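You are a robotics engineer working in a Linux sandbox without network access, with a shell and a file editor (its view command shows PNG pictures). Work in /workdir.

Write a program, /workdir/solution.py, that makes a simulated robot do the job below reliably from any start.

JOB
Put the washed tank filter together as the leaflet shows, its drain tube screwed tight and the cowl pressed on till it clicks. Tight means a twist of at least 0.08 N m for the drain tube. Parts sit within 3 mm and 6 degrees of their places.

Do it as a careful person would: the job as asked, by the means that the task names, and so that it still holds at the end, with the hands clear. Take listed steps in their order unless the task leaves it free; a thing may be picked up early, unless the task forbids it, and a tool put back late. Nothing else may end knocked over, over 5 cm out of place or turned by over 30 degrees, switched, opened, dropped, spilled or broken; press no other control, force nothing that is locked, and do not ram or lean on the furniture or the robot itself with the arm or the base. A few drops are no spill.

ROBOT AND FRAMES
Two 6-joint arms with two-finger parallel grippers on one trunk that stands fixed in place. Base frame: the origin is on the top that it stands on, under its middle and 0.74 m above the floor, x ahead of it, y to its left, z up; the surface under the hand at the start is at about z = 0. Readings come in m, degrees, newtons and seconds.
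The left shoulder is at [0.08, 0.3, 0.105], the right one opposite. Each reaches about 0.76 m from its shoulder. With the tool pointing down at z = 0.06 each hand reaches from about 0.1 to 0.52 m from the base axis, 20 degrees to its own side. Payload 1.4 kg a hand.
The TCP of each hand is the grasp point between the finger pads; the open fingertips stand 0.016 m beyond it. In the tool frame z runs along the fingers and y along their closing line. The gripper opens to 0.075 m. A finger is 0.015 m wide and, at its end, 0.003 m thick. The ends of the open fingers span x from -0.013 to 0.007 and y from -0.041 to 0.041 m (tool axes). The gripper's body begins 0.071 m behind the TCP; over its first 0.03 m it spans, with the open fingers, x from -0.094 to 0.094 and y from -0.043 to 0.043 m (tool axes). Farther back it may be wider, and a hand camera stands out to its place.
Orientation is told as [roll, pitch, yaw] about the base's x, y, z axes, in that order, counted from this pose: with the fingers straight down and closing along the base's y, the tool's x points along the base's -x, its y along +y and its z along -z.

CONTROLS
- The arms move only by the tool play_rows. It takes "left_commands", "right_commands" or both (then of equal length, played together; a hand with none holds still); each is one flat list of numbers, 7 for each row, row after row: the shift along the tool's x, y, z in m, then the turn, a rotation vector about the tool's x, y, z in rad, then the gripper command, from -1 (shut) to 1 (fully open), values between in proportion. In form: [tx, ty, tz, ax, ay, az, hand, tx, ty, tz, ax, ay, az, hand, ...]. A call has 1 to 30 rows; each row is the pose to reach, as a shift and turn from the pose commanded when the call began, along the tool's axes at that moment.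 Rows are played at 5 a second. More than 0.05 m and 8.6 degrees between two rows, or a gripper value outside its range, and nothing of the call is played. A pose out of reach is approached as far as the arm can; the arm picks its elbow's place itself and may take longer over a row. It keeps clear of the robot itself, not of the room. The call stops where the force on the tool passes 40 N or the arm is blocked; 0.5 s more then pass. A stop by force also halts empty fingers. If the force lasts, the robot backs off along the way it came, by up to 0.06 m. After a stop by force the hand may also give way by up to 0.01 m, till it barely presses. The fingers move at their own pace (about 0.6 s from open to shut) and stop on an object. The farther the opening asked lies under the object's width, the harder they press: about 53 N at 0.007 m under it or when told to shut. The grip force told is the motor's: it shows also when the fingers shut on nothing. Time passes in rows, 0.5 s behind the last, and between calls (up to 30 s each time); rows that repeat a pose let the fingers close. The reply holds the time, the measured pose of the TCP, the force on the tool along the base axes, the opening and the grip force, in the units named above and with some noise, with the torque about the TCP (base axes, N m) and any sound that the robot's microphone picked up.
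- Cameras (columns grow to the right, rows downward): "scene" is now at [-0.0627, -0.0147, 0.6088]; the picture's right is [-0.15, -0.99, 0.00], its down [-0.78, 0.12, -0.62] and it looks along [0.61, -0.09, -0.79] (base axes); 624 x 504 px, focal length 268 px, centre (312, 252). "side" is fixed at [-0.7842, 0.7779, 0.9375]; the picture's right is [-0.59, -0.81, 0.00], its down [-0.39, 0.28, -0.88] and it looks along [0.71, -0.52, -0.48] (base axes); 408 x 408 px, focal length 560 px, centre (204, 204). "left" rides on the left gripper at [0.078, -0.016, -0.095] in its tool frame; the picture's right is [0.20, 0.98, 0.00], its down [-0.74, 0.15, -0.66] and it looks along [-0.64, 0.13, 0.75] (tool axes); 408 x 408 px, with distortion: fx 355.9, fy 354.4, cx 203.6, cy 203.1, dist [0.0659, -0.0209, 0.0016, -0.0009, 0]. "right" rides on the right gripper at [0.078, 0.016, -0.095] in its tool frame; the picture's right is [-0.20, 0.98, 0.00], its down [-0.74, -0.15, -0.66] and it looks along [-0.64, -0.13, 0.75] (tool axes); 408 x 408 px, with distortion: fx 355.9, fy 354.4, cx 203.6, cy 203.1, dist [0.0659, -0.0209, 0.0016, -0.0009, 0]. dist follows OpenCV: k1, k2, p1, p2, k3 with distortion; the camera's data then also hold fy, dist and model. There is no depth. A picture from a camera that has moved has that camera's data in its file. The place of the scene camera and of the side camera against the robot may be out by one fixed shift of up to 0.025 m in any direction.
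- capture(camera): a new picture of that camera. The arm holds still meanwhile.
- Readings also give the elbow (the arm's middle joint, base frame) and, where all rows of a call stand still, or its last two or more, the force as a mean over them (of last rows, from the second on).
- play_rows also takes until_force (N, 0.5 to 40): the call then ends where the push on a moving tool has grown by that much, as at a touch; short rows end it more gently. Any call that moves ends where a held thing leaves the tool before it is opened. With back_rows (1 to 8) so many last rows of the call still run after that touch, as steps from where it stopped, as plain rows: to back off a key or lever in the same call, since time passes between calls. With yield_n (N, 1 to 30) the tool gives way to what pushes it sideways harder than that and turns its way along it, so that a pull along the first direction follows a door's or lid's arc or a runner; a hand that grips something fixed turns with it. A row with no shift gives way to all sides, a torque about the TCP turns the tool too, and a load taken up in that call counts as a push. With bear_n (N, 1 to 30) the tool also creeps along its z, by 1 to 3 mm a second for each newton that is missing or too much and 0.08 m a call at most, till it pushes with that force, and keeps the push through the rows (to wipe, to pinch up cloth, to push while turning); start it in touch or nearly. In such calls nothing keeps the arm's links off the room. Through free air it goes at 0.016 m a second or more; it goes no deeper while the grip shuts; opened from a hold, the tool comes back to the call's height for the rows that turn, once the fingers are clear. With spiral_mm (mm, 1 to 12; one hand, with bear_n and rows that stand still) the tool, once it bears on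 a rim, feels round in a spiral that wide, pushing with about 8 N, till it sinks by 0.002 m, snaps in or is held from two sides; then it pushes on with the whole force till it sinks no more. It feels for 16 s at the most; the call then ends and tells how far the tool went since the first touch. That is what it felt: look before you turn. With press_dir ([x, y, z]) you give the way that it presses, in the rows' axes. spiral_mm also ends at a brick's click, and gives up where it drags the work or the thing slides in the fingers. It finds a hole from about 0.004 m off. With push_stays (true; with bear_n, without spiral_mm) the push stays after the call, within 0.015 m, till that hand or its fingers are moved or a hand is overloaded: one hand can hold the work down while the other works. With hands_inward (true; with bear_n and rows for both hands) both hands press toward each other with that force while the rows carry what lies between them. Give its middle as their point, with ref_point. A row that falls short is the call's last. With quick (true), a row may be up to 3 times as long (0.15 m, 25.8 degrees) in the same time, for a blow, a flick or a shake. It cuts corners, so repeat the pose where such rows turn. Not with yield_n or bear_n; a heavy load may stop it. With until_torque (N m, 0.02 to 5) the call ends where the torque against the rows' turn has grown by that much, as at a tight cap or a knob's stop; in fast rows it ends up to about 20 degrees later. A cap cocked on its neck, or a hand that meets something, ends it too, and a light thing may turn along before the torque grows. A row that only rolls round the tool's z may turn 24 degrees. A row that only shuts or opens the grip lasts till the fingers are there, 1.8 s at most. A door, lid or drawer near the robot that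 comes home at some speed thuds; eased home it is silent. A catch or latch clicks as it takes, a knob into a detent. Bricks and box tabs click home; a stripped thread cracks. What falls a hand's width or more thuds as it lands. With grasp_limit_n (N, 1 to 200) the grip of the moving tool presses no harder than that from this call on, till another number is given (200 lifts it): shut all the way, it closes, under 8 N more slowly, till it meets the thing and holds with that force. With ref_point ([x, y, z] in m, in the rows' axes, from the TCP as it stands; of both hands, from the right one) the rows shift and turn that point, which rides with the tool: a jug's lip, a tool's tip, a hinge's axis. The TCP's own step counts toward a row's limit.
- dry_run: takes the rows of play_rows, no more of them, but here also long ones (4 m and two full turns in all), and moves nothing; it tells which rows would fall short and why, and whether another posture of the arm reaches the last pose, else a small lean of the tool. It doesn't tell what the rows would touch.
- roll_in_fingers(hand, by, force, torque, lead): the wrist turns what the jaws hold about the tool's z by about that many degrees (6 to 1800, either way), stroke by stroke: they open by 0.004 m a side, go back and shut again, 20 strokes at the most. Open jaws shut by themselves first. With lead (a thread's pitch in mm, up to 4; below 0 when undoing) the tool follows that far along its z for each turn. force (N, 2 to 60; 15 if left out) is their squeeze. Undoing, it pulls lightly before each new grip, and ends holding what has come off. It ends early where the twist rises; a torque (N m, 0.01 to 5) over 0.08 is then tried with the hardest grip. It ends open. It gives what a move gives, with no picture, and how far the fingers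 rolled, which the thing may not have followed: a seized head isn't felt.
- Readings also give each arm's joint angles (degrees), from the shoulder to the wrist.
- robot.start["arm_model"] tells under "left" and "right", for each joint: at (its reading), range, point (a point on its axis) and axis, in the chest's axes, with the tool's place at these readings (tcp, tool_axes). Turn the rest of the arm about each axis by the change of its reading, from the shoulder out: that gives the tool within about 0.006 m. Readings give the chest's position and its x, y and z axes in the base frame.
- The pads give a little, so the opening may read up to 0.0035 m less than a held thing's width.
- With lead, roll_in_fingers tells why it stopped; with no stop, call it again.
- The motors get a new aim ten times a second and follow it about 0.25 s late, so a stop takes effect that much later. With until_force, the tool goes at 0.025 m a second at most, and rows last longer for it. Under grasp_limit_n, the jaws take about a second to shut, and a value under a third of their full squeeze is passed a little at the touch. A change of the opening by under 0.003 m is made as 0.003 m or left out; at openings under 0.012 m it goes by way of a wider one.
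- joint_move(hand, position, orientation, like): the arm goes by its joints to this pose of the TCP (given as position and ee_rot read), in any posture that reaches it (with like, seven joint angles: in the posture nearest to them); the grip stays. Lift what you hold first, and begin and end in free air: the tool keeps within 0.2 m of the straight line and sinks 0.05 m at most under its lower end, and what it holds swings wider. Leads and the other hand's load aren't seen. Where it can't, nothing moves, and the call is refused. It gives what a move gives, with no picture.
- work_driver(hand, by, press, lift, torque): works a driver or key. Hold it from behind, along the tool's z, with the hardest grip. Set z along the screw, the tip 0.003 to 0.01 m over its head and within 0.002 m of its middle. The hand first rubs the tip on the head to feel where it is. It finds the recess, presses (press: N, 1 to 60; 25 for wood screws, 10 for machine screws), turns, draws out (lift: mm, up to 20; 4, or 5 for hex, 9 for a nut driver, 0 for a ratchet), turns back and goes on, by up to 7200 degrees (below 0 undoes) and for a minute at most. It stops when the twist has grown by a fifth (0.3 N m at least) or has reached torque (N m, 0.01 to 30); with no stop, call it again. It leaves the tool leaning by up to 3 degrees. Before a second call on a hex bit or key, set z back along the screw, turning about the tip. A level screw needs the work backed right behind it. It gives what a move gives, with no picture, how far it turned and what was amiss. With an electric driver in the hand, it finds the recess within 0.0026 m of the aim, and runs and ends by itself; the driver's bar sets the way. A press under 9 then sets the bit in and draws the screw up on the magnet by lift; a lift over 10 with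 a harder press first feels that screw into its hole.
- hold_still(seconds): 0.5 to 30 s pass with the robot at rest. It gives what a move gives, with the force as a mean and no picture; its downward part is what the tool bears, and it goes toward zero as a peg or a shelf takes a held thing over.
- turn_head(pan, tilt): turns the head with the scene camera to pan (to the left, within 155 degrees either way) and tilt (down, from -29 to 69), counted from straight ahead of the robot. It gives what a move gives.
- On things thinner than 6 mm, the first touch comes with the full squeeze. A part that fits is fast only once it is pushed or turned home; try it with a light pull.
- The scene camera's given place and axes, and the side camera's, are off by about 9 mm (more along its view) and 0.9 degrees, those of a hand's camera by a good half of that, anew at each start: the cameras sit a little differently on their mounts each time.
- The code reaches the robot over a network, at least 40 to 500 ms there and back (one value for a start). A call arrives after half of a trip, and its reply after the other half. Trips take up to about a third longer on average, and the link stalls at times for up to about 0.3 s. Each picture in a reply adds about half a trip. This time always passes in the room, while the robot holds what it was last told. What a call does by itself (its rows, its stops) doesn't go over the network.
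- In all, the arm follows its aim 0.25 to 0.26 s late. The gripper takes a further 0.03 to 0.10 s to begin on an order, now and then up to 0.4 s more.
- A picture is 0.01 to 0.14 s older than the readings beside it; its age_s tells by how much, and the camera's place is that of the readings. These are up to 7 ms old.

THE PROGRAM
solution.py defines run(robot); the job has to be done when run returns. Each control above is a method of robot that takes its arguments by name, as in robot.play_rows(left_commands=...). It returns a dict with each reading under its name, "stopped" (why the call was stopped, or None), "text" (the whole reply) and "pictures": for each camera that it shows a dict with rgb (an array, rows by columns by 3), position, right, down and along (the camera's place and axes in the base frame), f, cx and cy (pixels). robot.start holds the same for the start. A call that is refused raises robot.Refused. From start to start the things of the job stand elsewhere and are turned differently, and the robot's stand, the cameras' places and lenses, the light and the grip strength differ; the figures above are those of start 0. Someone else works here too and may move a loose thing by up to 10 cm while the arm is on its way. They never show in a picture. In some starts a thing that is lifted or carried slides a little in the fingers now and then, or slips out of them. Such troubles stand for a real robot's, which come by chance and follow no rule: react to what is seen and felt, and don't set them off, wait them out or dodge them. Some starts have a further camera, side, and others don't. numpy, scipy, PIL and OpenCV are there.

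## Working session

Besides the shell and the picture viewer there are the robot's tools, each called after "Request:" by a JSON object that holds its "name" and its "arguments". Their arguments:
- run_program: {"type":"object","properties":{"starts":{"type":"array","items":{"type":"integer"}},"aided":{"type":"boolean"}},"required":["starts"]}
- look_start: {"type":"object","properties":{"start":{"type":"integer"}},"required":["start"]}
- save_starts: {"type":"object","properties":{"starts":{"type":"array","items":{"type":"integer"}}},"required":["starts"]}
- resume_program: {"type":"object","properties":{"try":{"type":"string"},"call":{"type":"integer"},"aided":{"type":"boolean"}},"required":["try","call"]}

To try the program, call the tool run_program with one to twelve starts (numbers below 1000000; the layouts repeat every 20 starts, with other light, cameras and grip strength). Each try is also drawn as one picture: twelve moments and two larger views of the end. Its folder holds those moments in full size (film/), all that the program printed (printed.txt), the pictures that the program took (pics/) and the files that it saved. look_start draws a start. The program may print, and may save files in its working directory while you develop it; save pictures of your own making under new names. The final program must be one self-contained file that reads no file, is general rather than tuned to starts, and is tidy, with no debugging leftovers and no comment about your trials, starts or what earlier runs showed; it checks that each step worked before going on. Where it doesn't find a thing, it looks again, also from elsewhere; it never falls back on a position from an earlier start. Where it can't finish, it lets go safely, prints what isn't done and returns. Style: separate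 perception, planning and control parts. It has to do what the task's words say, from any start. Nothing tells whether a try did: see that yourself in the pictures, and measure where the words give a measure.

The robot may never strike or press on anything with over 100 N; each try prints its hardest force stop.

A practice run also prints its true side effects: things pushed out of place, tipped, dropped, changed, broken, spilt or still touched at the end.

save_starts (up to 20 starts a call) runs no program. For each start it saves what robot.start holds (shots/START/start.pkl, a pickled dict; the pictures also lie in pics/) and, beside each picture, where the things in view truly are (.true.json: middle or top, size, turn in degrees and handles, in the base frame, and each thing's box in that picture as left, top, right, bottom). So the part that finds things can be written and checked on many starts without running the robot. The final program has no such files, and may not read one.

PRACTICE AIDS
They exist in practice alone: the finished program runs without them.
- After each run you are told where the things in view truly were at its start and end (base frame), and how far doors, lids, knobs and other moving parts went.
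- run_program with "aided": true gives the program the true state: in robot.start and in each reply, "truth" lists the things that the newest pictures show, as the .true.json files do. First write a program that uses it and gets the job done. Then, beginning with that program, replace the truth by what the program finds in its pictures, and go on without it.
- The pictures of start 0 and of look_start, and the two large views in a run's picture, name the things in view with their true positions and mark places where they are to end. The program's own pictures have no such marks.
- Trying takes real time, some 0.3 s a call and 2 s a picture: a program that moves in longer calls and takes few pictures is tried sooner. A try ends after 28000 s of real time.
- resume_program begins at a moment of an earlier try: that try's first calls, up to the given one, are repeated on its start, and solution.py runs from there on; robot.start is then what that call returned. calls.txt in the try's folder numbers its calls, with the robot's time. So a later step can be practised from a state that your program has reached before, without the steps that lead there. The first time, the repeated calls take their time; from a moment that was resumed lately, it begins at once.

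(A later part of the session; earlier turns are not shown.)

```bash
cd /workdir && ls && wc -l src/* dev/*.py && cat src/1_geometry.py src/2_models.py
```

```text
build.sh
dev
pics
runs
shots
solution.py
src
start0
tools
   177 src/1_geometry.py
   221 src/2_models.py
   565 src/3_perception.py
   203 src/4_planning.py
   139 src/5_control.py
   116 src/6_job.py
  1421 dev/core.py
    19 dev/e1.py
    24 dev/e2.py
    24 dev/e3.py
   174 dev/hooks.py
    82 dev/lib0.py
    28 dev/vis0.py
   159 dev/vis1.py
    21 dev/x1.py
    50 dev/x2.py
    63 dev/x3.py
    34 dev/xlib.py
  3520 total
"""Puts the tank filter together: seal, mesh filter, crumb basket, drain tube, cowl.

Perception fits edge models of the parts to the pictures and keeps one joint estimate of
where the parts, the cameras and the hands truly are. Planning picks a hand, a grasp and a
clear path. Control moves the soft arms by that estimate. The job strings the steps together
and checks each of them.
"""
import re
from collections import namedtuple

import cv2
import numpy as np
from scipy.spatial.transform import Rotation

MM = 1e-3
DEG = np.pi / 180
HANDS = ("left", "right")
UP = np.array([0.0, 0.0, 1.0])
FINGERS_DOWN = np.diag([-1.0, 1.0, -1.0])


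class StepFailed(Exception):
    """A step could not be done; the text says why."""


# ======================================================================================
# Geometry
# ======================================================================================

def turn(rotvec):
    return Rotation.from_rotvec(rotvec).as_matrix()


def turn_of(matrix):
    return Rotation.from_matrix(matrix).as_rotvec()


def about(axis, angle):
    """Rotations about one coordinate axis, for one angle or an array of them."""
    angle = np.asarray(angle, float)
    i, j = (axis + 1) % 3, (axis + 2) % 3
    out = np.zeros(angle.shape + (3, 3))
    out[..., axis, axis] = 1
    out[..., i, i] = out[..., j, j] = np.cos(angle)
    out[..., j, i] = np.sin(angle)
    out[..., i, j] = -np.sin(angle)
    return out


def pose(position=(0, 0, 0), rotation=np.eye(3)):
    position, rotation = np.asarray(position, float), np.asarray(rotation, float)
    out = np.zeros(np.broadcast_shapes(position.shape[:-1], rotation.shape[:-2]) + (4, 4))
    out[..., :3, :3], out[..., :3, 3], out[..., 3, 3] = rotation, position, 1
    return out


def inverse(frame):
    return np.linalg.inv(frame)


def apply(frame, points):
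    points = np.asarray(points, float)
    moved = points @ np.swapaxes(frame[..., :3, :3], -1, -2)
    return moved + (frame[..., None, :3, 3] if points.ndim > 1 else frame[..., :3, 3])


def nudged(frame, change):
    """A frame shifted, and turned about its own origin, along its parent's axes."""
    return pose(frame[..., :3, 3] + change[..., :3], turn(change[..., 3:]) @ frame[..., :3, :3])


def difference(frame, reference):
    """The change that nudges the reference onto the frame."""
    swing = turn_of(frame[..., :3, :3] @ np.swapaxes(reference[..., :3, :3], -1, -2))
    return np.concatenate([frame[..., :3, 3] - reference[..., :3, 3], swing], -1)


def shifted(frame, shift):
    return pose(frame[..., :3, 3] + shift, frame[..., :3, :3])


def raised(frame, height):
    return shifted(frame, UP * height)


def between(start, end, shares):
    return nudged(start, np.multiply.outer(shares, difference(end, start)))


def unit(vectors):
    return vectors / (np.linalg.norm(vectors, axis=-1, keepdims=True) + 1e-12)


def swing_onto(source, target):
    """The smallest rotation that takes one direction onto another."""
    normal = np.cross(source, target)
    return turn(unit(normal) * np.arctan2(np.linalg.norm(normal), source @ target))


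def lean_of(frame):
    return np.arccos(np.clip(frame[2, 2], -1, 1))


def spread(shift, swing, axes=np.eye(3)):
    """The covariance of a frame from its doubts (mm and degrees) along three axes."""
    root = np.kron(np.eye(2), axes) * np.r_[np.ones(3) * shift * MM, np.ones(3) * swing * DEG]
    return root @ root.T


class Kinematics:
    """Closed-form kinematics of one arm; both arms use the right arm's signs for their joints."""

    def __init__(self, start, hand):
        model, used = start["arm_model"][hand], [0, 1, 3, 4, 5, 6]
        points = np.array(model["point"])[used] + start["chest position"]
        axes = unit(np.array(model["axis"])[used])
        at = np.radians(model["at"])[used]
        frame, rest = np.eye(4), []
        for point, axis, angle in zip(points, axes, np.radians([0, 0, 90, 90, 90, 0]) - at):
            rest.append(apply(frame, point))
            rotation = turn(axis * angle)
            frame = frame @ pose(point - rotation @ point, rotation)
        tcp = apply(frame, np.add(model["tcp"], start["chest position"]))
        wrist = np.array([rest[5][0], rest[5][1], rest[4][2]])
        forearm = rest[3] - rest[2]
        self.base = np.array([rest[0][0], rest[0][1], rest[1][2]])
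        self.offset = rest[1][0] - rest[0][0]
        self.upper = rest[2][2] - rest[1][2]
        self.fore = np.hypot(forearm[0], forearm[2])
        self.crook = np.arctan2(forearm[2], forearm[0])
        self.link = rest[3][2] - wrist[2]
        self.tool = FINGERS_DOWN @ (tcp - wrist)
        self.limits = np.radians(model["range"])[used]
        self.limits[0] = np.sort(self.limits[0] * np.sign(axes[0, 2]))
        self.limits[4] -= np.pi / 2

    def skeleton(self, joints):
        """Shoulder, elbow, forearm end and wrist."""
        joints = np.asarray(joints)
        pitch = np.cumsum(joints[..., 1:4], -1) - [0, self.crook, 0]
        lengths = [self.upper, self.fore, self.link]
        lead = np.zeros(joints.shape[:-1] + (1,))
        out = self.offset + np.concatenate([lead, np.cumsum(np.sin(pitch) * lengths, -1)], -1)
        high = np.concatenate([lead, np.cumsum(np.cos(pitch) * lengths, -1)], -1)
        return self.base + np.stack([out * np.cos(joints[..., :1]), out * np.sin(joints[..., :1]), high], -1)

    def forward(self, joints):
        joints = np.asarray(joints)
        rotation = (about(2, joints[..., 0]) @ about(1, joints[..., 1:4].sum(-1) - np.pi) @ FINGERS_DOWN
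                    @ about(0, joints[..., 4]) @ about(2, joints[..., 5]))
        return pose(self.skeleton(joints)[..., 3, :] + rotation @ self.tool, rotation)

    def solve(self, frames):
        """Joint angles for tool poses, and how far (rad) they stay from the arm's limits."""
        rotation = frames[..., :3, :3]
        wrist = frames[..., :3, 3] - rotation @ self.tool - self.base
        yaw = np.arctan2(wrist[..., 1], wrist[..., 0])
        behind = np.abs(yaw) > 125 * DEG
        yaw = np.where(behind, yaw - np.pi * np.sign(yaw), yaw)
        local = about(2, -yaw) @ rotation
        pitch = np.arctan2(local[..., 0, 2], local[..., 2, 2])
        pitch = np.where(pitch < -np.pi / 6, pitch + 2 * np.pi, pitch)
        side = -np.arcsin(np.clip(local[..., 1, 2], -1, 1))
        roll = np.arctan2(local[..., 1, 0], local[..., 1, 1])
        out = np.hypot(wrist[..., 0], wrist[..., 1]) * np.where(behind, -1, 1)
        out = out - self.offset - self.link * np.sin(pitch)
        high = wrist[..., 2] - self.link * np.cos(pitch)
        cosine = (out ** 2 + high ** 2 - self.upper ** 2 - self.fore ** 2) / (2 * self.upper * self.fore)
        bend = np.arccos(np.clip(cosine, -1, 1))
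        shoulder = np.arctan2(out, high) - np.arctan2(self.fore * np.sin(bend), self.upper + self.fore * np.cos(bend))
        elbow = bend + self.crook
        joints = np.stack([yaw, shoulder, elbow, pitch - shoulder - elbow, side, roll], -1)
        return joints, np.where(np.abs(cosine) < 1, self.margin(joints), -1.0)

    def margin(self, joints):
        free = np.minimum(joints - self.limits[:, 0], self.limits[:, 1] - joints).min(-1)
        return np.minimum(free, joints[..., 2] - self.crook - 10 * DEG)


# ======================================================================================
# Models of the parts and of the robot's body (sizes in mm)
# ======================================================================================

PLAIN, RED, YELLOW, BLUE, BLACK, GREY, STEEL = range(7)


class Outline(namedtuple("Outline", "points along outward rim tint")):
    """Points on a model's edges; rim marks those on its silhouette."""

    @classmethod
    def of(cls, points, along, outward, rim, tint):
        count = len(points)
        return cls(points, np.broadcast_to(along, (count, 3)), np.broadcast_to(outward, (count, 3)),
                   np.broadcast_to(rim, count), np.full(count, tint))

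    @classmethod
    def joined(cls, outlines):
        return cls(*map(np.concatenate, zip(*outlines)))

    def take(self, which):
        return Outline(*(field[which] for field in self))

    def thinned(self, most):
        return self.take(slice(None, None, len(self.points) // most + 1))


def box_distance(beyond):
    """Signed distance from a box, given how far points lie beyond each pair of its faces."""
    return np.sqrt(sum(np.maximum(b, 0) ** 2 for b in beyond)) + np.minimum(np.maximum.reduce(beyond), 0)


class Turned:
    """A body of revolution: corners (radius, height) counter-clockwise; faint ones leave no clear edge."""

    def __init__(self, corners, tint=PLAIN, faint=(), at=(0, 0, 0)):
        self.corners, self.tint, self.faint, self.at = np.array(corners) * MM, tint, faint, np.array(at) * MM
        self.sides = np.roll(self.corners, -1, 0) - self.corners
        self.normals = unit(self.sides[:, ::-1] * [1, -1])
        self.drums = [(max(r, r + dr), z, z + dz) for (r, z), (dr, dz) in zip(self.corners, self.sides) if dz > 0]

    def skin(self):
        """Points on the outside."""
        ring = about(2, np.arange(12) * 30 * DEG)[:, :, 0]
        return self.at + np.concatenate([ring * r + UP * z for r, low, high in self.drums
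                                         for z in np.linspace(low, high, int((high - low) / 0.02) + 2)])

    def distance(self, points):
        points = points - self.at
        radius, height = np.hypot(points[..., 0], points[..., 1]), points[..., 2]
        return np.minimum.reduce([box_distance([radius - r, np.maximum(low - height, height - high)])
                                  for r, low, high in self.drums])

    def hides(self, eye, points):
        """Which points lie behind the body as seen from the eye."""
        rays, eye = points - eye, eye - self.at
        a, b, c = rays[:, 0] ** 2 + rays[:, 1] ** 2, rays[:, :2] @ eye[:2], eye[:2] @ eye[:2]
        hidden = np.zeros(len(rays), bool)
        for (r, z), (dr, dz) in zip(self.corners, self.sides):
            if dz == 0:
                t = (z - eye[2]) / (rays[:, 2] + 1e-12)
                radius = np.sqrt(np.abs(a * t * t + 2 * b * t + c))
                hidden |= (t > 0) & (t < 0.995) & ((radius - r) * (radius - r - dr) < 0)
                continue
            slope, level = dr / dz * rays[:, 2], r + dr / dz * (eye[2] - z)
            square, half = a - slope ** 2 + 1e-15, b - level * slope
            gap = half ** 2 - square * (c - level ** 2)
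            for sign in (-1, 1):
                t = (sign * np.sqrt(np.abs(gap)) - half) / square
                share = (eye[2] + t * rays[:, 2] - z) / dz
                hidden |= (gap > 0) & (t > 0) & (t < 0.995) & (share >= 0) & (share <= 1)
        return hidden

    def outline(self, eye, step):
        eye, pieces = eye - self.at, []
        for i, (r, z) in enumerate(self.corners):
            before, after = self.normals[i - 1], self.normals[i]
            if r > 0 and i not in self.faint:
                spokes = about(2, np.linspace(0, 2 * np.pi, max(12, int(2 * np.pi * r / step)), endpoint=False))
                points = spokes @ [r, 0, z]
                faces = [spokes @ [n[0], 0, n[1]] for n in (before, after)]
                first, second = (((eye - points) * face).sum(1) > 0 for face in faces)
                convex = before[0] * after[1] > before[1] * after[0]
                ring = Outline.of(points + self.at, spokes[:, :, 1], unit(sum(faces)), first != second, self.tint)
                pieces.append(ring.take(first | second if convex else first & second))
            count = int(np.linalg.norm(self.sides[i]) / step)
            cosine = (after[0] * r - after[1] * (eye[2] - z)) / (after[0] * np.hypot(*eye[:2]) + 1e-12)
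            if after[0] > 0.3 and count and abs(cosine) < 1:
                flank = [r, z] + np.outer((np.arange(count) + 0.5) / count, self.sides[i])
                for spoke in about(2, np.arctan2(eye[1], eye[0]) + np.arccos(cosine) * np.array([-1, 1])):
                    plane = spoke[:, ::2].T
                    pieces.append(Outline.of(flank @ plane + self.at, unit(self.sides[i]) @ plane,
                                             after @ plane, True, self.tint))
        return Outline.joined(pieces)


class Slab:
    """A square plate: corners (half width, height) of its edge, from the bottom up."""

    def __init__(self, corners, tint=PLAIN):
        self.corners, self.tint = np.array(corners) * MM, tint
        self.half, self.top = self.corners.max(0)

    def distance(self, points):
        return box_distance([np.abs(points[..., 0]) - self.half, np.abs(points[..., 1]) - self.half,
                             points[..., 2] - self.top])

    def hides(self, eye, points):
        return np.zeros(len(points), bool)

    def outline(self, eye, step):
        pieces, run = [], np.arange(5 * MM - self.half, self.half - 5 * MM, 1.5 * step)
        for side in about(2, np.arange(4) * 90 * DEG):
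            rise = np.arctan2(eye[2] - self.corners[:, 1], eye @ side[:, 0] - self.corners[:, 0])
            half, height = self.corners[rise.argmax()]
            outward = side @ [np.sin(rise.max()), 0, -np.cos(rise.max())]
            pieces.append(Outline.of(side @ [half, 0, height] + np.outer(run, side[:, 1]), side[:, 1],
                                     outward, True, self.tint))
        return Outline.joined(pieces)


class Fingers:
    """The silhouette of the open fingers in their own hand's camera, in the tool frame."""

    CORNERS = np.array([[6.1, 24.4, -52], [5.8, 7.5, -10.9], [5.6, 2.7, 16.8], [5, 0, 16.4],
                        [-5.4, 0, 16.4], [-18.1, 0, 2.35], [-53.7, 2.5, -37]]) * MM
    OUTWARD = unit(np.array([[1, 1, 0], [1, 1, 0], [1, 0, 1], [0, -1, 1], [-1, -1, 1], [-1, -1, 1]]))

    def __init__(self, gap):
        self.gap = gap

    def hides(self, eye, points):
        return np.zeros(len(points), bool)

    def outline(self, eye, step):
        pieces = []
        for mirror in np.array([[1, 1, 1], [1, -1, 1]]):
            corners = (self.CORNERS + [0, self.gap / 2, 0]) * mirror
            for start, side, outward in zip(corners, np.diff(corners, axis=0), self.OUTWARD * mirror):
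                count = int(np.linalg.norm(side) / step) + 1
                points = start + np.outer((np.arange(count) + 0.5) / count, side)
                pieces.append(Outline.of(points, unit(side), outward, True, BLACK))
        return Outline.joined(pieces)


class Thing:
    """A rigid thing made of shapes."""

    def __init__(self, *shapes):
        self.shapes = shapes

    def distance(self, points):
        return np.minimum.reduce([shape.distance(points) for shape in self.shapes])

    def hides(self, eye, points):
        return np.logical_or.reduce([shape.hides(eye, points) for shape in self.shapes])

    def outline(self, eye, step):
        """The edges that the thing does not hide itself."""
        outline = Outline.joined([shape.outline(eye, step) for shape in self.shapes])
        return outline.take(~self.hides(eye, outline.points + 0.1 * MM * outline.outward))


class Part(Thing):
    """A round loose part; its frame lies in the middle of its bottom face."""

    def __init__(self, shape, lying_slope):
        super().__init__(shape)
        self.radius, self.height = shape.corners.max(0)
        self.skin, self.lying_slope = shape.skin(), lying_slope * DEG


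PARTS = {
    "seal": Part(Turned([(17, 0), (29, 0), (29, 10), (17, 10)], RED), 0),
    "basket": Part(Turned([(11, 0), (24.3, 0), (24.3, 41), (29, 41), (29, 51), (22.6, 51), (20.7, 49.4),
                           (20.7, 3), (11, 3)], YELLOW, faint=(0, 2, 7)), 6.5),
    "cowl": Part(Turned([(0, 0), (17, 0), (17, 20.2), (11, 26), (0, 26)], BLACK), 0),
    "mesh": Part(Turned([(17, 0), (29, 0), (29, 70), (25.4, 70), (25.4, 3), (17, 3)], STEEL, faint=(0, 4, 5)), 0),
    "tube": Part(Turned([(0, 0), (9.9, 0), (9.9, 95), (15, 99), (15, 127), (10, 127), (10, 138), (0, 138)],
                        GREY, faint=(2, 5)), 2.9),
}
BOARD = Slab([(99.5, 0), (99.8, 1.6), (100, 7), (98.5, 8.2)], BLUE)
HOLDER = Turned([(11.5, 8), (16, 8), (16, 28), (11.5, 28)], faint=(0, 1), at=(58, 62, 0))
PLATE = Slab([(64.5, 0), (65, 1), (65, 9), (64, 10)])
WALL = Turned([(30.7, 10), (36, 10), (36, 28), (32.1, 28), (30.7, 25.5)], faint=(0,))
BOSS = Turned([(10.6, 10), (15.7, 10), (15.7, 28), (11.8, 28), (10.6, 26.3)], YELLOW, faint=(0,))
THINGS = {"board": Thing(BOARD, HOLDER), "sump": Thing(PLATE, WALL, BOSS), **PARTS}

FINGERTIP = 16.6 * MM
FULL_GAP = 75 * MM
CAMERA_MOUNTS = {"left": pose([0.078, -0.016, -0.0945], turn([-0.5989, -0.4883, 1.3038])),
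                 "right": pose([0.078, 0.016, -0.0945], turn([-0.5147, -0.6318, 1.6902]))}
HEAD_POST = np.array([[0, 0, 0.03], [-0.02, 0, 0.2], [-0.05, 0, 0.4], [-0.07, 0, 0.6]])


def gripper_blocks(hand, gap):
    """The gripper as convex blocks of 8 corners in the tool frame: the fingers', then the body's and the camera's."""
    def block(*sections):
        return [[x, y, z] for z, xs, ys in sections for x in xs for y in ys]

    finger = [(16.6, -5.4, 2.8), (2.4, -18.1, 5.2), (-10.9, -30, 7.5), (-37, -54, 18.2), (-65, -90, 29)]
    inner, side = gap / 2 / MM, np.sign(CAMERA_MOUNTS[hand][1, 3])
    fingers = [block(*[(z, (far, 6), (sign * inner, sign * (inner + thick))) for z, far, thick in pair])
               for sign in (-1, 1) for pair in zip(finger, finger[1:])]
    body = [block((-64, (-94, 7), (-52, 52)), (-100, (-94, 7), (-52, 52))),
            block((-100, (-76, -12), (-32, 32)), (-150, (-76, -12), (-32, 32))),
            block((-105, (-12, 70), (0, side * 30)), (-125, (-12, 70), (0, side * 30))),
            block((-89, (70, 104), (0, side * 36)), (-123, (70, 104), (0, side * 36)))]
    return np.array(fingers) * MM, np.array(body) * MM


def arm_balls(arm, joints):
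    """Middles and radii of balls that cover an arm from its foot to its wrist."""
    bones = arm.skeleton(joints)
    foot = np.broadcast_to(arm.base * [1, 1, 0.3], bones[..., :1, :].shape)
    shares = np.linspace(0, 1, 5, endpoint=False)[:, None]
    links = [bones[..., i, None, :] * (1 - shares) + bones[..., i + 1, None, :] * shares for i in (0, 1)]
    radii = np.r_[55, 55, 45, 42, 42, 45, 55, 45, 40, 40, 40, 45, 45] * MM
    return np.concatenate([foot, *links, bones[..., 2:, :]], -2), radii
```

```bash
cd /workdir && cat src/3_perception.py
```

```text
# ======================================================================================
# Perception: fitting a model to a picture
# ======================================================================================

def ramp(values, low, high):
    return np.clip((values - low) / (high - low), 0, 1)


def sample(image, pixels):
    """Interpolated image values at an array of pixels with two leading axes; zero outside."""
    return cv2.remap(image, np.ascontiguousarray(pixels, np.float32), None, cv2.INTER_LINEAR)


class Picture:
    """One camera picture with its lens, its colour classes and the directions of its edges."""

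    def __init__(self, camera, data):
        self.camera = camera
        axes = Rotation.from_matrix(np.column_stack([data["right"], data["down"], data["along"]]))
        self.told = pose(data["position"], axes.as_matrix())
        self.focal = np.array([data["f"], data.get("fy", data["f"])])
        self.centre = np.array([data["cx"], data["cy"]])
        self.lens = list(data.get("dist", [0] * 5))
        self.rgb = cv2.GaussianBlur(self._balanced(np.asarray(data["rgb"], np.float32)), (0, 0), 0.6)
        self.size = np.array(self.rgb.shape[1::-1])
        self.tints = self._tints()
        self.grain = self._grain()
        self.free = np.ones(self.rgb.shape[:2], np.float32)

    @staticmethod
    def _balanced(rgb):
        """The picture scaled so that the pale table and paper come out neutral, at 1."""
        pixels = rgb[::4, ::4].reshape(-1, 3)
        pale = pixels[pixels.min(1) >= np.percentile(pixels.min(1), 85)]
        white = np.median(pale, 0)
        return rgb / np.clip(white, max(0.75 * white.max(), 110), None)

    def _tints(self):
        red, green, blue = np.moveaxis(self.rgb, -1, 0)
        light = self.rgb.max(-1)
        scale = light + 0.08
        chroma = light - self.rgb.min(-1)
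        cool = (blue - red) / scale
        return {RED: ramp((red - green) / (light + 0.02), 0.25, 0.45) * ramp((green - blue) / scale, 0.25, 0.15),
                YELLOW: ramp((np.minimum(red, green) - blue) / scale, 0.18, 0.36),
                BLUE: ramp(cool, 0.3, 0.55),
                BLACK: ramp(light, 0.5, 0.3) * ramp(chroma, 0.22, 0.12),
                GREY: ramp(chroma / scale, 0.55, 0.35) * ramp(light, 0.15, 0.25) * ramp(cool, -0.15, 0.05),
                STEEL: ramp(cool, -0.4, -0.2)}

    def _grain(self):
        """Per pixel the cosine and sine of twice the edge's normal, shrunk where the edge is weak."""
        shade = np.sqrt(self.rgb + 0.02)
        dx, dy = (cv2.Scharr(shade, cv2.CV_32F, *order) / 32 for order in ((1, 0), (0, 1)))
        xx, yy, xy = (dx * dx).sum(-1), (dy * dy).sum(-1), (dx * dy).sum(-1)
        return np.dstack([xx - yy, 2 * xy]) / (xx + yy + 0.012 ** 2)[..., None]

    def project(self, points):
        """Pixels of points in the camera's frame; those behind it land far outside."""
        depth = np.maximum(points[..., 2], 1 * MM)
        x, y = points[..., 0] / depth, points[..., 1] / depth
        k1, k2, p1, p2, k3 = self.lens
        square = np.minimum(x * x + y * y, 1.5)
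        gain = 1 + square * (k1 + square * (k2 + square * k3))
        bent = [x * gain + p2 * square + np.clip(2 * x * (p1 * y + p2 * x), -0.1, 0.1),
                y * gain + p1 * square + np.clip(2 * y * (p1 * y + p2 * x), -0.1, 0.1)]
        return np.stack(bent, -1) * self.focal + self.centre

    def draw(self, outline, frames):
        """Pixels of an outline at one or many poses, and its outward normals there."""
        pixels = self.project(apply(frames, outline.points))
        along = unit(self.project(apply(frames, outline.points + 0.1 * MM * outline.along)) - pixels)
        normals = along[..., ::-1] * [1, -1]
        outward = self.project(apply(frames, outline.points + 0.1 * MM * outline.outward)) - pixels
        return pixels, np.where((normals * outward).sum(-1, keepdims=True) < 0, -normals, normals)

    def cover(self, image, points, grow):
        """Blanks the convex hull of points (camera frame) in an image, grown by some pixels."""
        points = points[points[:, 2] > 10 * MM]
        if len(points) > 2:
            hull = cv2.convexHull(np.clip(self.project(points), -5000, 5000).round().astype(np.int32))
            cv2.fillConvexPoly(image, hull, 0)
            cv2.polylines(image, [hull], True, 0, 2 * grow)

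    def tint_at(self, outline, pixels, blur=0):
        """For pixels of shape (many, points, 2): how much each has the colour of its outline point."""
        values = np.zeros(pixels.shape[:2], np.float32)
        for tint in set(outline.tint) - {PLAIN}:
            image = cv2.GaussianBlur(self.tints[tint], (0, 0), blur) if blur else self.tints[tint]
            values[:, outline.tint == tint] = sample(image, pixels[:, outline.tint == tint])
        return values

    def agreement(self, pixels, normals, blur=0):
        """How well the picture's edges run across the normals, from -1 to 1."""
        grain = sample(cv2.GaussianBlur(self.grain, (0, 0), blur) if blur else self.grain, pixels)
        x, y = normals[..., 0], normals[..., 1]
        return grain[..., 0] * (x * x - y * y) + grain[..., 1] * 2 * x * y

    def rate(self, outline, frames, blur, free):
        """A rough score for many poses of an outline, forgiving of errors of about blur pixels."""
        pixels, normals = self.draw(outline, frames)
        probe = normals * (1 + blur)
        inside, outside = (self.tint_at(outline, pixels + side * probe, blur / 2) for side in (-1, 1))
        colour = outline.rim * (inside - 0.7 * outside)
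        return (((1 + blur / 2) * self.agreement(pixels, normals, blur) + colour) * sample(free, pixels)).mean(1)

    def edges(self, outline, pixels, normals, reach):
        """The likeliest edge within reach of each pixel: its offset along the normal, and a weight."""
        offsets = np.arange(-reach - 1, reach + 1.1, 0.5)
        line = pixels + offsets[:, None, None] * normals
        beside = normals[:, ::-1] * [1.2, -1.2]
        colours = sum(sample(self.rgb, line + side * beside) for side in (-1, 0, 1)) / 3
        strength = np.linalg.norm(colours[2:] - colours[:-2], axis=-1)
        tints = np.pad(self.tint_at(outline, line), ((2, 2), (0, 0)), "edge")
        fall = np.clip(tints[:-6] - tints[6:], 0, 1) * outline.rim
        before, middle, after = strength[:-2], strength[1:-1], strength[2:]
        offsets = offsets[2:-2, None]
        merit = ((middle >= before) & (middle > after) & (middle > 0.02)) * np.sqrt(middle) * (0.3 + fall[1:-1])
        merit = merit * np.exp(-0.5 * (offsets / (0.6 * reach)) ** 2)
        best = merit.argmax(0), np.arange(len(pixels))
        exact = offsets + 0.25 * (before - after) / np.minimum(before - 2 * middle + after, -1e-9)
        weight = (merit[best] > 0) * np.minimum(middle[best] / 0.08, 1)
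        return np.where(weight > 0, exact[best], 0), weight * np.where(fall[1:-1][best] > 0.3, 1, min(1, 3 / reach) ** 2)


Sighting = namedtuple("Sighting", "frame root pull quality count surprise")


class Matcher:
    """Fits one thing to one picture; all frames are in the camera's frame, others may hide the thing."""

    FEWEST_POINTS = 14
    DRAWS = np.random.default_rng(0).standard_normal((2000, 6)) * 1.4

    def __init__(self, picture, thing, others, free):
        self.picture, self.thing, self.others, self.free = picture, thing, others, free

    def outline(self, frame, others=()):
        eye = inverse(frame)[:3, 3]
        spacing = (4 if self.picture.camera in HANDS else 2) * np.linalg.norm(eye) / self.picture.focal[0]
        outline = self.thing.outline(eye, spacing)
        for other, place in others:
            inside = inverse(place)
            points = apply(inside @ frame, outline.points + 0.1 * MM * outline.outward)
            outline = outline.take(~other.hides(inside[:3, 3], points))
        return outline

    def in_view(self, outline, frame):
        pixels = self.picture.project(apply(frame, outline.points))
        framed = ((pixels > 4) & (pixels < self.picture.size - 5)).all(1)
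        return outline.take(framed & (sample(self.free, pixels[None])[0] > 0.99) if framed.any() else framed)

    def slopes(self, outline, frame, normals):
        """How far each outline point moves along its normal (pixels) as the frame is nudged."""
        points = apply(frame, outline.points)
        moved = self.picture.project(points + 1e-6 * np.eye(3)[:, None]) - self.picture.project(points)
        push = (moved * normals).sum(-1).T / 1e-6
        return np.c_[push, np.cross(points - frame[:3, 3], push)]

    def refine(self, frame, expected, cov, reach):
        """Pulls the outline onto the nearest edges. The seventh unknown is how much silhouettes bloom."""
        prior = np.pad(np.linalg.inv(cov), (0, 1))
        prior[6, 6] = 0.3 ** -2
        reaches = [r for r in (24, 16, 10, 7, 4.5) if r <= reach] + [3, 2.5, 2, 2]
        for count, reach in enumerate(reaches):
            if count % 3 == 0:
                outline = self.in_view(self.outline(frame, self.others), frame)
                if len(outline.points) < self.FEWEST_POINTS:
                    return None
            pixels, normals = self.picture.draw(outline, frame)
            offsets, weights = self.picture.edges(outline, pixels, normals, reach)
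            slopes = np.c_[self.slopes(outline, frame, normals), outline.rim]
            weights = weights / (reach / 4) ** 2 / max(2, len(offsets) / 60)
            drawn_back = prior @ np.r_[difference(expected, frame), 0]
            step = np.zeros(7)
            for width in (reach / 2, reach / 3, reach / 4):
                weighted = slopes.T * weights / (1 + ((offsets - slopes @ step) / width) ** 2) ** 2
                step = np.linalg.solve(weighted @ slopes + prior, weighted @ offsets + drawn_back)
            fitted, frame = frame, nudged(frame, step[:6])
        root, pull = self._evidence(weighted @ slopes + np.diag([0] * 6 + [prior[6, 6]]), weighted @ offsets)
        change = difference(frame, expected)
        return Sighting(frame, root, pull - root @ difference(frame, fitted), self.quality(outline, frame),
                        len(offsets), change @ prior[:6, :6] @ change)

    @staticmethod
    def _evidence(information, gradient):
        """The fit as six unit-noise equations root @ change = pull, none surer than the models are true."""
        share = information[:6, 6] / information[6, 6]
        gradient = gradient[:6] - share * gradient[6]
        information = information[:6, :6] - np.outer(share, information[6, :6])
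        floor = np.r_[0.12 * MM, 0.12 * MM, 0.3 * MM, np.full(3, 0.15 * DEG)]
        values, vectors = np.linalg.eigh(information * np.outer(floor, floor))
        values = np.maximum(values, 1e-9)
        root = (vectors * np.sqrt(values / (1 + values))).T / floor
        return root, vectors.T @ (gradient * floor) / np.sqrt(values * (1 + values))

    def quality(self, outline, frame):
        """Near 1 where the picture has an edge right on all the outline and the right colour inside it."""
        pixels, normals = self.picture.draw(outline, frame[None])
        offsets, weights = self.picture.edges(outline, pixels[0], normals[0], 2)
        hits = np.maximum(self.picture.agreement(pixels, normals)[0], 0) * (weights > 0) / (1 + (offsets / 1.0) ** 4)
        tinted = outline.rim & (outline.tint != PLAIN)
        wrong = 1 - self.picture.tint_at(outline, pixels - 2 * normals)[0, tinted]
        return np.average(hits, weights=0.5 + outline.rim) * ramp(wrong.sum() / (outline.rim.sum() + 10), 0.9, 0.4)

    def track(self, expected, cov):
        """The best fit near an expected pose, or None where too little of the thing is in view."""
        cov = cov + spread(0.1, 0.05)
        outline = self.outline(expected, self.others)
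        shown = self.in_view(outline, expected)
        if len(shown.points) < self.FEWEST_POINTS:
            return None
        slopes = self.slopes(shown, expected, self.picture.draw(shown, expected)[1])
        doubt = np.sqrt(((slopes @ cov) * slopes).sum(1).mean())
        if len(shown.points) < min(10 * doubt, 50):
            return None
        starts, reach = [expected], 3
        if doubt > 1:
            blur = np.clip(doubt / 6, 1, 4)
            draws = self.DRAWS[:int(100 * min(doubt, 20))]
            frames = nudged(expected, draws @ np.linalg.cholesky(cov).T)
            scores = self.picture.rate(outline.thinned(150), frames, blur, self.free)
            starts, reach = self.leaders(frames, scores * (1 - 0.004 * (draws ** 2).sum(1)), 3), min(2 * doubt, 5 * blur)
        return self.best(self.refine(start, expected, cov, reach) for start in starts)

    def search(self, frames, spacing, cov_at):
        """The best fit among many poses that lie about spacing apart."""
        pixels = self.picture.project(frames[:, :3, 3])
        frames = frames[((pixels > -20) & (pixels < self.picture.size + 20)).all(1)]
        if not len(frames):
            return None
        eyes = -np.einsum("nji,nj->ni", frames[:, :3, :3], frames[:, :3, 3])
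        if isinstance(self.thing, Part):
            spin = about(2, np.arctan2(eyes[:, 1], eyes[:, 0]))
            frames, eyes = frames @ pose(rotation=spin), np.einsum("nji,nj->ni", spin, eyes)
        blur = max(1, 0.5 * spacing * self.picture.focal[0] / np.median(frames[:, 2, 3]))
        aspects, scores = np.round(unit(eyes) * 4) @ [1, 10, 100], np.zeros(len(frames))
        for aspect in np.unique(aspects):
            alike = np.flatnonzero(aspects == aspect)
            outline = self.outline(frames[alike[len(alike) // 2]])
            for most, share in ((16, 0.1), (90, 1)):
                for batch in np.array_split(alike, len(alike) // 5000 + 1):
                    scores[batch] = self.picture.rate(outline.thinned(most), frames[batch], blur, self.free)
                alike = alike[np.argsort(-scores[alike])]
                scores[alike[int(share * len(alike)) + 1:]] = -1
                alike = alike[:int(share * len(alike)) + 1]
        starts = self.leaders(frames, scores, 5)
        return self.best(self.refine(start, start, cov_at(start), 4 * blur) for start in starts)

    def leaders(self, frames, scores, count):
        """The best scoring poses that differ from each other in the picture."""
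        frames, chosen = frames[np.argsort(-scores)[:300]], []
        marks = self.picture.project(apply(frames, [[0, 0, 0], [0, 0, 0.04]]))
        while len(frames) and len(chosen) < count:
            chosen.append(frames[0])
            apart = np.abs(marks - marks[0]).max((1, 2)) > 4
            frames, marks = frames[apart], marks[apart]
        return chosen

    @staticmethod
    def best(sightings):
        def merit(sighting):
            return sighting.quality * sighting.count ** 0.25 * (1 - 0.004 * sighting.surprise)

        return max(filter(None, sightings), key=merit, default=None)


# ======================================================================================
# Perception: one estimate of the arms' errors, the cameras' mounts and the things' places
# ======================================================================================

class Filter:
    """An iterated Kalman filter over named blocks. A frame_of maps rows of states to frames."""

    def __init__(self):
        self.mean, self.cov, self.blocks = np.zeros(0), np.zeros((0, 0)), {}

    def put(self, name, mean, cov):
        if name not in self.blocks:
            self.blocks[name] = slice(len(self.mean), len(self.mean) + len(mean))
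            self.mean, self.cov = np.pad(self.mean, (0, len(mean))), np.pad(self.cov, (0, len(mean)))
        block = self.blocks[name]
        self.cov[block, :] = self.cov[:, block] = 0
        self.mean[block], self.cov[block, block] = mean, cov

    def get(self, name, states=None):
        return (self.mean if states is None else states)[..., self.blocks[name]]

    def loosen(self, name, cov):
        self.cov[self.blocks[name], self.blocks[name]] += cov

    def rewrite(self, name, mean, slope):
        """Replaces a block by a function of the state with this value and slope."""
        change = np.eye(len(self.mean))
        change[self.blocks[name]] = slope
        self.mean[self.blocks[name]], self.cov = mean, change @ self.cov @ change.T

    def fade(self, name, keep, sigma):
        block = self.blocks[name]
        self.rewrite(name, keep * self.mean[block], keep[:, None] * np.eye(len(self.mean))[block])
        self.loosen(name, np.diag((1 - keep ** 2) * sigma ** 2))

    def linearise(self, frame_of, mean=None):
        size = len(self.mean)
        frames = frame_of((self.mean if mean is None else mean) + 1e-6 * np.eye(size + 1, size, -1))
        return frames[0], difference(frames[1:], frames[0]).T / 1e-6

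    def predict(self, frame_of):
        frame, slope = self.linearise(frame_of)
        return frame, slope @ self.cov @ slope.T

    def absorb(self, frame_of, sighting):
        mean = self.mean
        for _ in range(3):
            frame, slope = self.linearise(frame_of, mean)
            slope = sighting.root @ slope
            gain = np.linalg.solve(slope @ self.cov @ slope.T + np.eye(6), slope @ self.cov).T
            miss = sighting.pull - sighting.root @ difference(frame, sighting.frame)
            mean = self.mean + gain @ (miss + slope @ (mean - self.mean))
        rest = np.eye(len(mean)) - gain @ slope
        self.mean, self.cov = mean, rest @ self.cov @ rest.T + gain @ gain.T


def read_pose(reply, hand):
    rotation = Rotation.from_euler("xyz", reply[hand + "_ee_rot"], degrees=True).as_matrix()
    return pose(reply[hand + "_position"], rotation @ FINGERS_DOWN)


class World:
    """Where the hands, the cameras and the things truly are, as far as readings and pictures tell."""

    PLAY = np.array([0.12, 0.1, 0.12, 0.15, 0.15, 0.15]) * DEG
    BACKLASH = 0.2 * DEG

    def __init__(self, start):
        self.filter = Filter()
        self.arms = {hand: Kinematics(start, hand) for hand in HANDS}
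        self.joints = {hand: self.arms[hand].solve(read_pose(start, hand))[0] for hand in HANDS}
        self.slack = dict.fromkeys(HANDS, 0.0)
        self.gaps, self.holders, self.anchors = {}, {}, {}
        self.filter.put("scene", np.zeros(6), spread(18, 1.0))
        for hand in HANDS:
            self.filter.put((hand, "offset"), np.zeros(6), np.eye(6) * (2.2 * DEG) ** 2)
            self.filter.put((hand, "sag"), np.zeros(3), np.eye(3) * (3 * DEG) ** 2)
            self.filter.put((hand, "backlash"), [self.BACKLASH], [[(0.1 * DEG) ** 2]])
            self.filter.put((hand, "play"), np.zeros(6), np.diag(self.PLAY ** 2))
            self.filter.put((hand, "mount"), np.zeros(6), spread([3, 3, 7], 0.4, CAMERA_MOUNTS[hand][:3, :3]))
        self.read(start)

    def read(self, reply):
        """Takes in the readings; what was known of a joint's play fades as it moves."""
        for hand in HANDS:
            joints = self.arms[hand].solve(read_pose(reply, hand))[0]
            moved = joints - self.joints[hand]
            self.slack[hand] = np.clip(self.slack[hand] + moved[0] / self.BACKLASH, -1, 1)
            self.filter.fade((hand, "play"), np.exp(-np.abs(moved) / (4 * DEG)), self.PLAY)
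            self.filter.loosen((hand, "offset"), np.eye(6) * np.linalg.norm(moved) * (0.1 * DEG) ** 2)
            self.joints[hand], self.gaps[hand] = joints, reply[hand + "_finger_gap"]

    def joint_error(self, hand, joints, slack, states=None):
        """True minus read joint angles: fixed offsets, sag under the arm's weight, backlash and play."""
        bones = self.arms[hand].skeleton(joints)
        levers = (bones[3, :2] - bones[:3, :2]) @ [np.cos(joints[0]), np.sin(joints[0])] - [0.25, 0.2, 0.02]
        error = self.filter.get((hand, "offset"), states) + self.filter.get((hand, "play"), states)
        error[..., 1:4] += self.filter.get((hand, "sag"), states) * levers
        error[..., :1] -= self.filter.get((hand, "backlash"), states) * slack
        return error

    def true_joints(self, hand, states=None):
        return self.joints[hand] + self.joint_error(hand, self.joints[hand], self.slack[hand], states)

    def tool(self, hand, states=None):
        return self.arms[hand].forward(self.true_joints(hand, states))

    def camera(self, picture, states=None):
        if picture.camera not in HANDS:
            return nudged(picture.told, self.filter.get("scene", states))
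        mount = nudged(CAMERA_MOUNTS[picture.camera], self.filter.get((picture.camera, "mount"), states))
        return self.tool(picture.camera, states) @ mount

    def local(self, name, states=None):
        """A thing's frame in the hand that holds it, or else in the base frame."""
        return nudged(self.anchors[name], self.filter.get(name, states))

    def frame(self, name, states=None):
        local = self.local(name, states)
        return self.tool(self.holders[name], states) @ local if self.holders[name] else local

    def place(self, name, frame, cov):
        self.anchors[name], self.holders[name] = frame, None
        self.filter.put(name, np.zeros(6), cov)

    def forget(self, name):
        self.holders.pop(name, None)

    def hand_over(self, name, hand):
        """From now on the thing moves with this hand, or with none."""
        def frame_of(states):
            frames = self.frame(name, states)
            return inverse(self.tool(hand, states)) @ frames if hand else frames

        self.anchors[name], slope = self.filter.linearise(frame_of)
        self.filter.rewrite(name, np.zeros(6), slope)
        self.holders[name] = hand

    def jolt(self, name, hand=None):
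        """Allows for a thing having slid or tipped a little, and for an arm having given way."""
        if self.holders[name]:
            self.filter.loosen(name, spread([5, 1.5, 5], [3, 10, 3]))
            return
        if name != "sump":
            self.filter.loosen(name, resting_doubt(name, self.frame(name), 5))
        if hand:
            self.filter.loosen((hand, "play"), np.eye(6) * (0.6 * DEG) ** 2)

    def shake(self, hand):
        """Allows for the play in an arm's joints having been taken up by a contact."""
        self.filter.loosen((hand, "play"), np.diag(self.PLAY ** 2))

    def held(self, hand):
        return next((name for name, holder in self.holders.items() if holder == hand), None)

    def support(self, points):
        """The height of the board or table under points."""
        if "board" not in self.holders:
            return np.zeros(points.shape[:-1])
        on_board = np.abs(apply(inverse(self.frame("board")), points)[..., :2]).max(-1) < BOARD.half
        return on_board * 8 * MM


def resting_poses(world, name, stance, middle, span, spacing):
    """A grid of poses in which a thing may rest: 'upright', 'lying' or 'inverted'."""
    axes = [np.arange(at - half, at + half, spacing) for at, half in zip(middle, span)]
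    spots = np.stack(np.meshgrid(*axes, [0.0]), -1).reshape(-1, 3)
    if name not in PARTS:
        return pose(spots[:, None], about(2, np.arange(-40, 41, 5) * DEG)).reshape(-1, 4, 4)
    part = PARTS[name]
    tipped = about(1, {"upright": 0, "inverted": np.pi, "lying": np.pi / 2 - part.lying_slope}[stance])
    body = pose([-tipped[0, 2] * part.height / 2, 0, -(part.skin @ tipped[2]).min()], tipped)
    headings = np.arange(0, 2 * np.pi, 2.5 * spacing / part.height) if stance == "lying" else [0.0]
    spots[:, 2] = world.support(spots)
    return (pose(spots[:, None], about(2, headings)) @ body).reshape(-1, 4, 4)


def resting_doubt(name, frame, sideways):
    """How well a resting thing's pose is known when its place is known to some mm."""
    if name not in PARTS:
        return spread([sideways, sideways, 0.2], [0.1, 0.1, 4])
    if abs(frame[2, 2]) < 0.5:
        return spread([sideways, sideways, 3], [2.5, 2.5, 6])
    lean = 2 if name == "tube" else 0.4
    return spread([sideways, sideways, 0.3], [lean, lean, 0.1])


class Eyes:
    """Reads pictures into the world's estimate."""

    GOOD, SURE = 0.4, 0.8
    TABLE_MIDDLE, TABLE_SPAN = (0.30, 0.0), (0.24, 0.4)

    def __init__(self, world):
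        self.world = world

    def open(self, camera, data):
        """A picture in which what the robot itself covers is marked."""
        picture, world = Picture(camera, data), self.world
        to_camera = inverse(world.camera(picture))
        for hand in HANDS:
            for block in np.concatenate(gripper_blocks(hand, world.gaps[hand]))[:9 if hand == camera else None]:
                picture.cover(picture.free, apply(to_camera @ world.tool(hand), block), 3)
            middles, radii = arm_balls(world.arms[hand], world.true_joints(hand))
            ring = about(2, np.arange(8) * 45 * DEG)[:, :, 0]
            balls = apply(to_camera, middles)[:, None] + 0.8 * radii[:, None, None] * ring
            for pair in zip(balls, balls[1:]) if hand != camera else ():
                picture.cover(picture.free, np.concatenate(pair), 1)
        return picture

    def calibrate(self, hand, data):
        """Learns from the open fingers' silhouette where the camera sits on its hand."""
        picture, world = Picture(hand, data), self.world
        picture.free[int(0.85 * picture.size[1]):] = 0

        def frame_of(states):
            return inverse(world.camera(picture, states)) @ world.tool(hand, states)

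        sighting = Matcher(picture, Thing(Fingers(world.gaps[hand])), [], picture.free).track(*world.filter.predict(frame_of))
        return self._accept(frame_of, sighting)

    def _accept(self, frame_of, sighting):
        good = sighting is not None and sighting.quality > self.GOOD and sighting.surprise < 60
        if good:
            self.world.filter.absorb(frame_of, sighting)
        return good

    def _matcher(self, picture, name, free):
        to_camera = inverse(self.world.camera(picture))
        others = [(THINGS[other], to_camera @ self.world.frame(other)) for other in self.world.holders if other != name]
        return Matcher(picture, THINGS[name], others, free)

    def _frame_of(self, picture, name):
        return lambda states: inverse(self.world.camera(picture, states)) @ self.world.frame(name, states)

    def follow(self, picture):
        """Tracks all things. Tells of each whether it is there; those that the picture can't judge are left out."""
        def plainness(name):
            matcher, frame = self._matcher(picture, name, picture.free), self._frame_of(picture, name)(None)
            shown = matcher.in_view(matcher.outline(frame, matcher.others), frame)
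            return len(shown.points) + 3 * np.isin(shown.tint, (RED, YELLOW, BLUE)).sum()

        verdicts = {}
        for name in sorted(self.world.holders, key=plainness, reverse=True):
            placed = any(seen and not self.world.holders[other] for other, seen in verdicts.items())
            verdicts[name] = self._track(picture, name, placed)
        return {name: seen for name, seen in verdicts.items() if seen is not None}

    def _track(self, picture, name, camera_placed):
        """Fits the thing where expected, and also as if it or the arm had been jolted."""
        world, frame_of = self.world, self._frame_of(picture, name)
        matcher = self._matcher(picture, name, picture.free)
        sighting = matcher.track(*world.filter.predict(frame_of))
        if sighting is None or sighting.quality < self.SURE:
            calm = world.filter.cov.copy()
            world.jolt(name, picture.camera if picture.camera in HANDS and not camera_placed else None)
            wider = matcher.track(*world.filter.predict(frame_of))
            if wider and wider.count > 40 and wider.quality > max(self.GOOD, sighting.quality + 0.1 if sighting else 0):
                sighting = wider
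            else:
                world.filter.cov = calm
        if self._accept(frame_of, sighting):
            return True
        return False if sighting and sighting.count > 60 else None

    def find(self, picture, name, stances=("upright",), middle=TABLE_MIDDLE, span=TABLE_SPAN):
        """Searches a patch of the table for a thing, whatever was believed of it before."""
        world = self.world
        camera, doubt = world.filter.predict(lambda states: world.camera(picture, states))
        to_camera, free = inverse(camera), picture.free.copy()
        for other in world.holders.keys() & PARTS.keys() - {name}:
            picture.cover(free, apply(to_camera @ world.frame(other), PARTS[other].skin), 1)
        spacing = 4 * MM if name in PARTS else 6 * MM
        frames = np.concatenate([resting_poses(world, name, stance, middle, span, spacing) for stance in stances])
        for other in world.holders.keys() & PARTS.keys() - {name}:
            frames = frames[PARTS[other].distance(apply(inverse(world.frame(other)), frames[:, :3, 3])) > 4 * MM]
        swing = np.kron(np.eye(2), to_camera[:3, :3])
        vague = spread(1, 0.3) if "board" in world.holders else doubt

        def cov_at(frame):
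            return swing @ (resting_doubt(name, camera @ frame, 6) + vague) @ swing.T

        sighting = self._matcher(picture, name, free).search(to_camera @ frames, spacing, cov_at)
        if sighting is None or sighting.quality < self.GOOD:
            return False
        found = camera @ sighting.frame
        nearest = np.linalg.norm(frames[:, :3, 3] - found[:3, 3], axis=1) - 0.1 * frames[:, :3, 2] @ found[:3, 2]
        if name not in PARTS:
            nearest -= 0.1 * frames[:, :3, 0] @ found[:3, 0]
        rest = frames[nearest.argmin()]
        world.place(name, rest, resting_doubt(name, rest, 40))
        if name in PARTS:
            spun = swing_onto(rest[:3, 2], found[:3, 2]) @ rest[:3, :3]
            sighting = sighting._replace(frame=to_camera @ pose(found[:3, 3], spun))
        world.filter.absorb(self._frame_of(picture, name), sighting)
        return True
```

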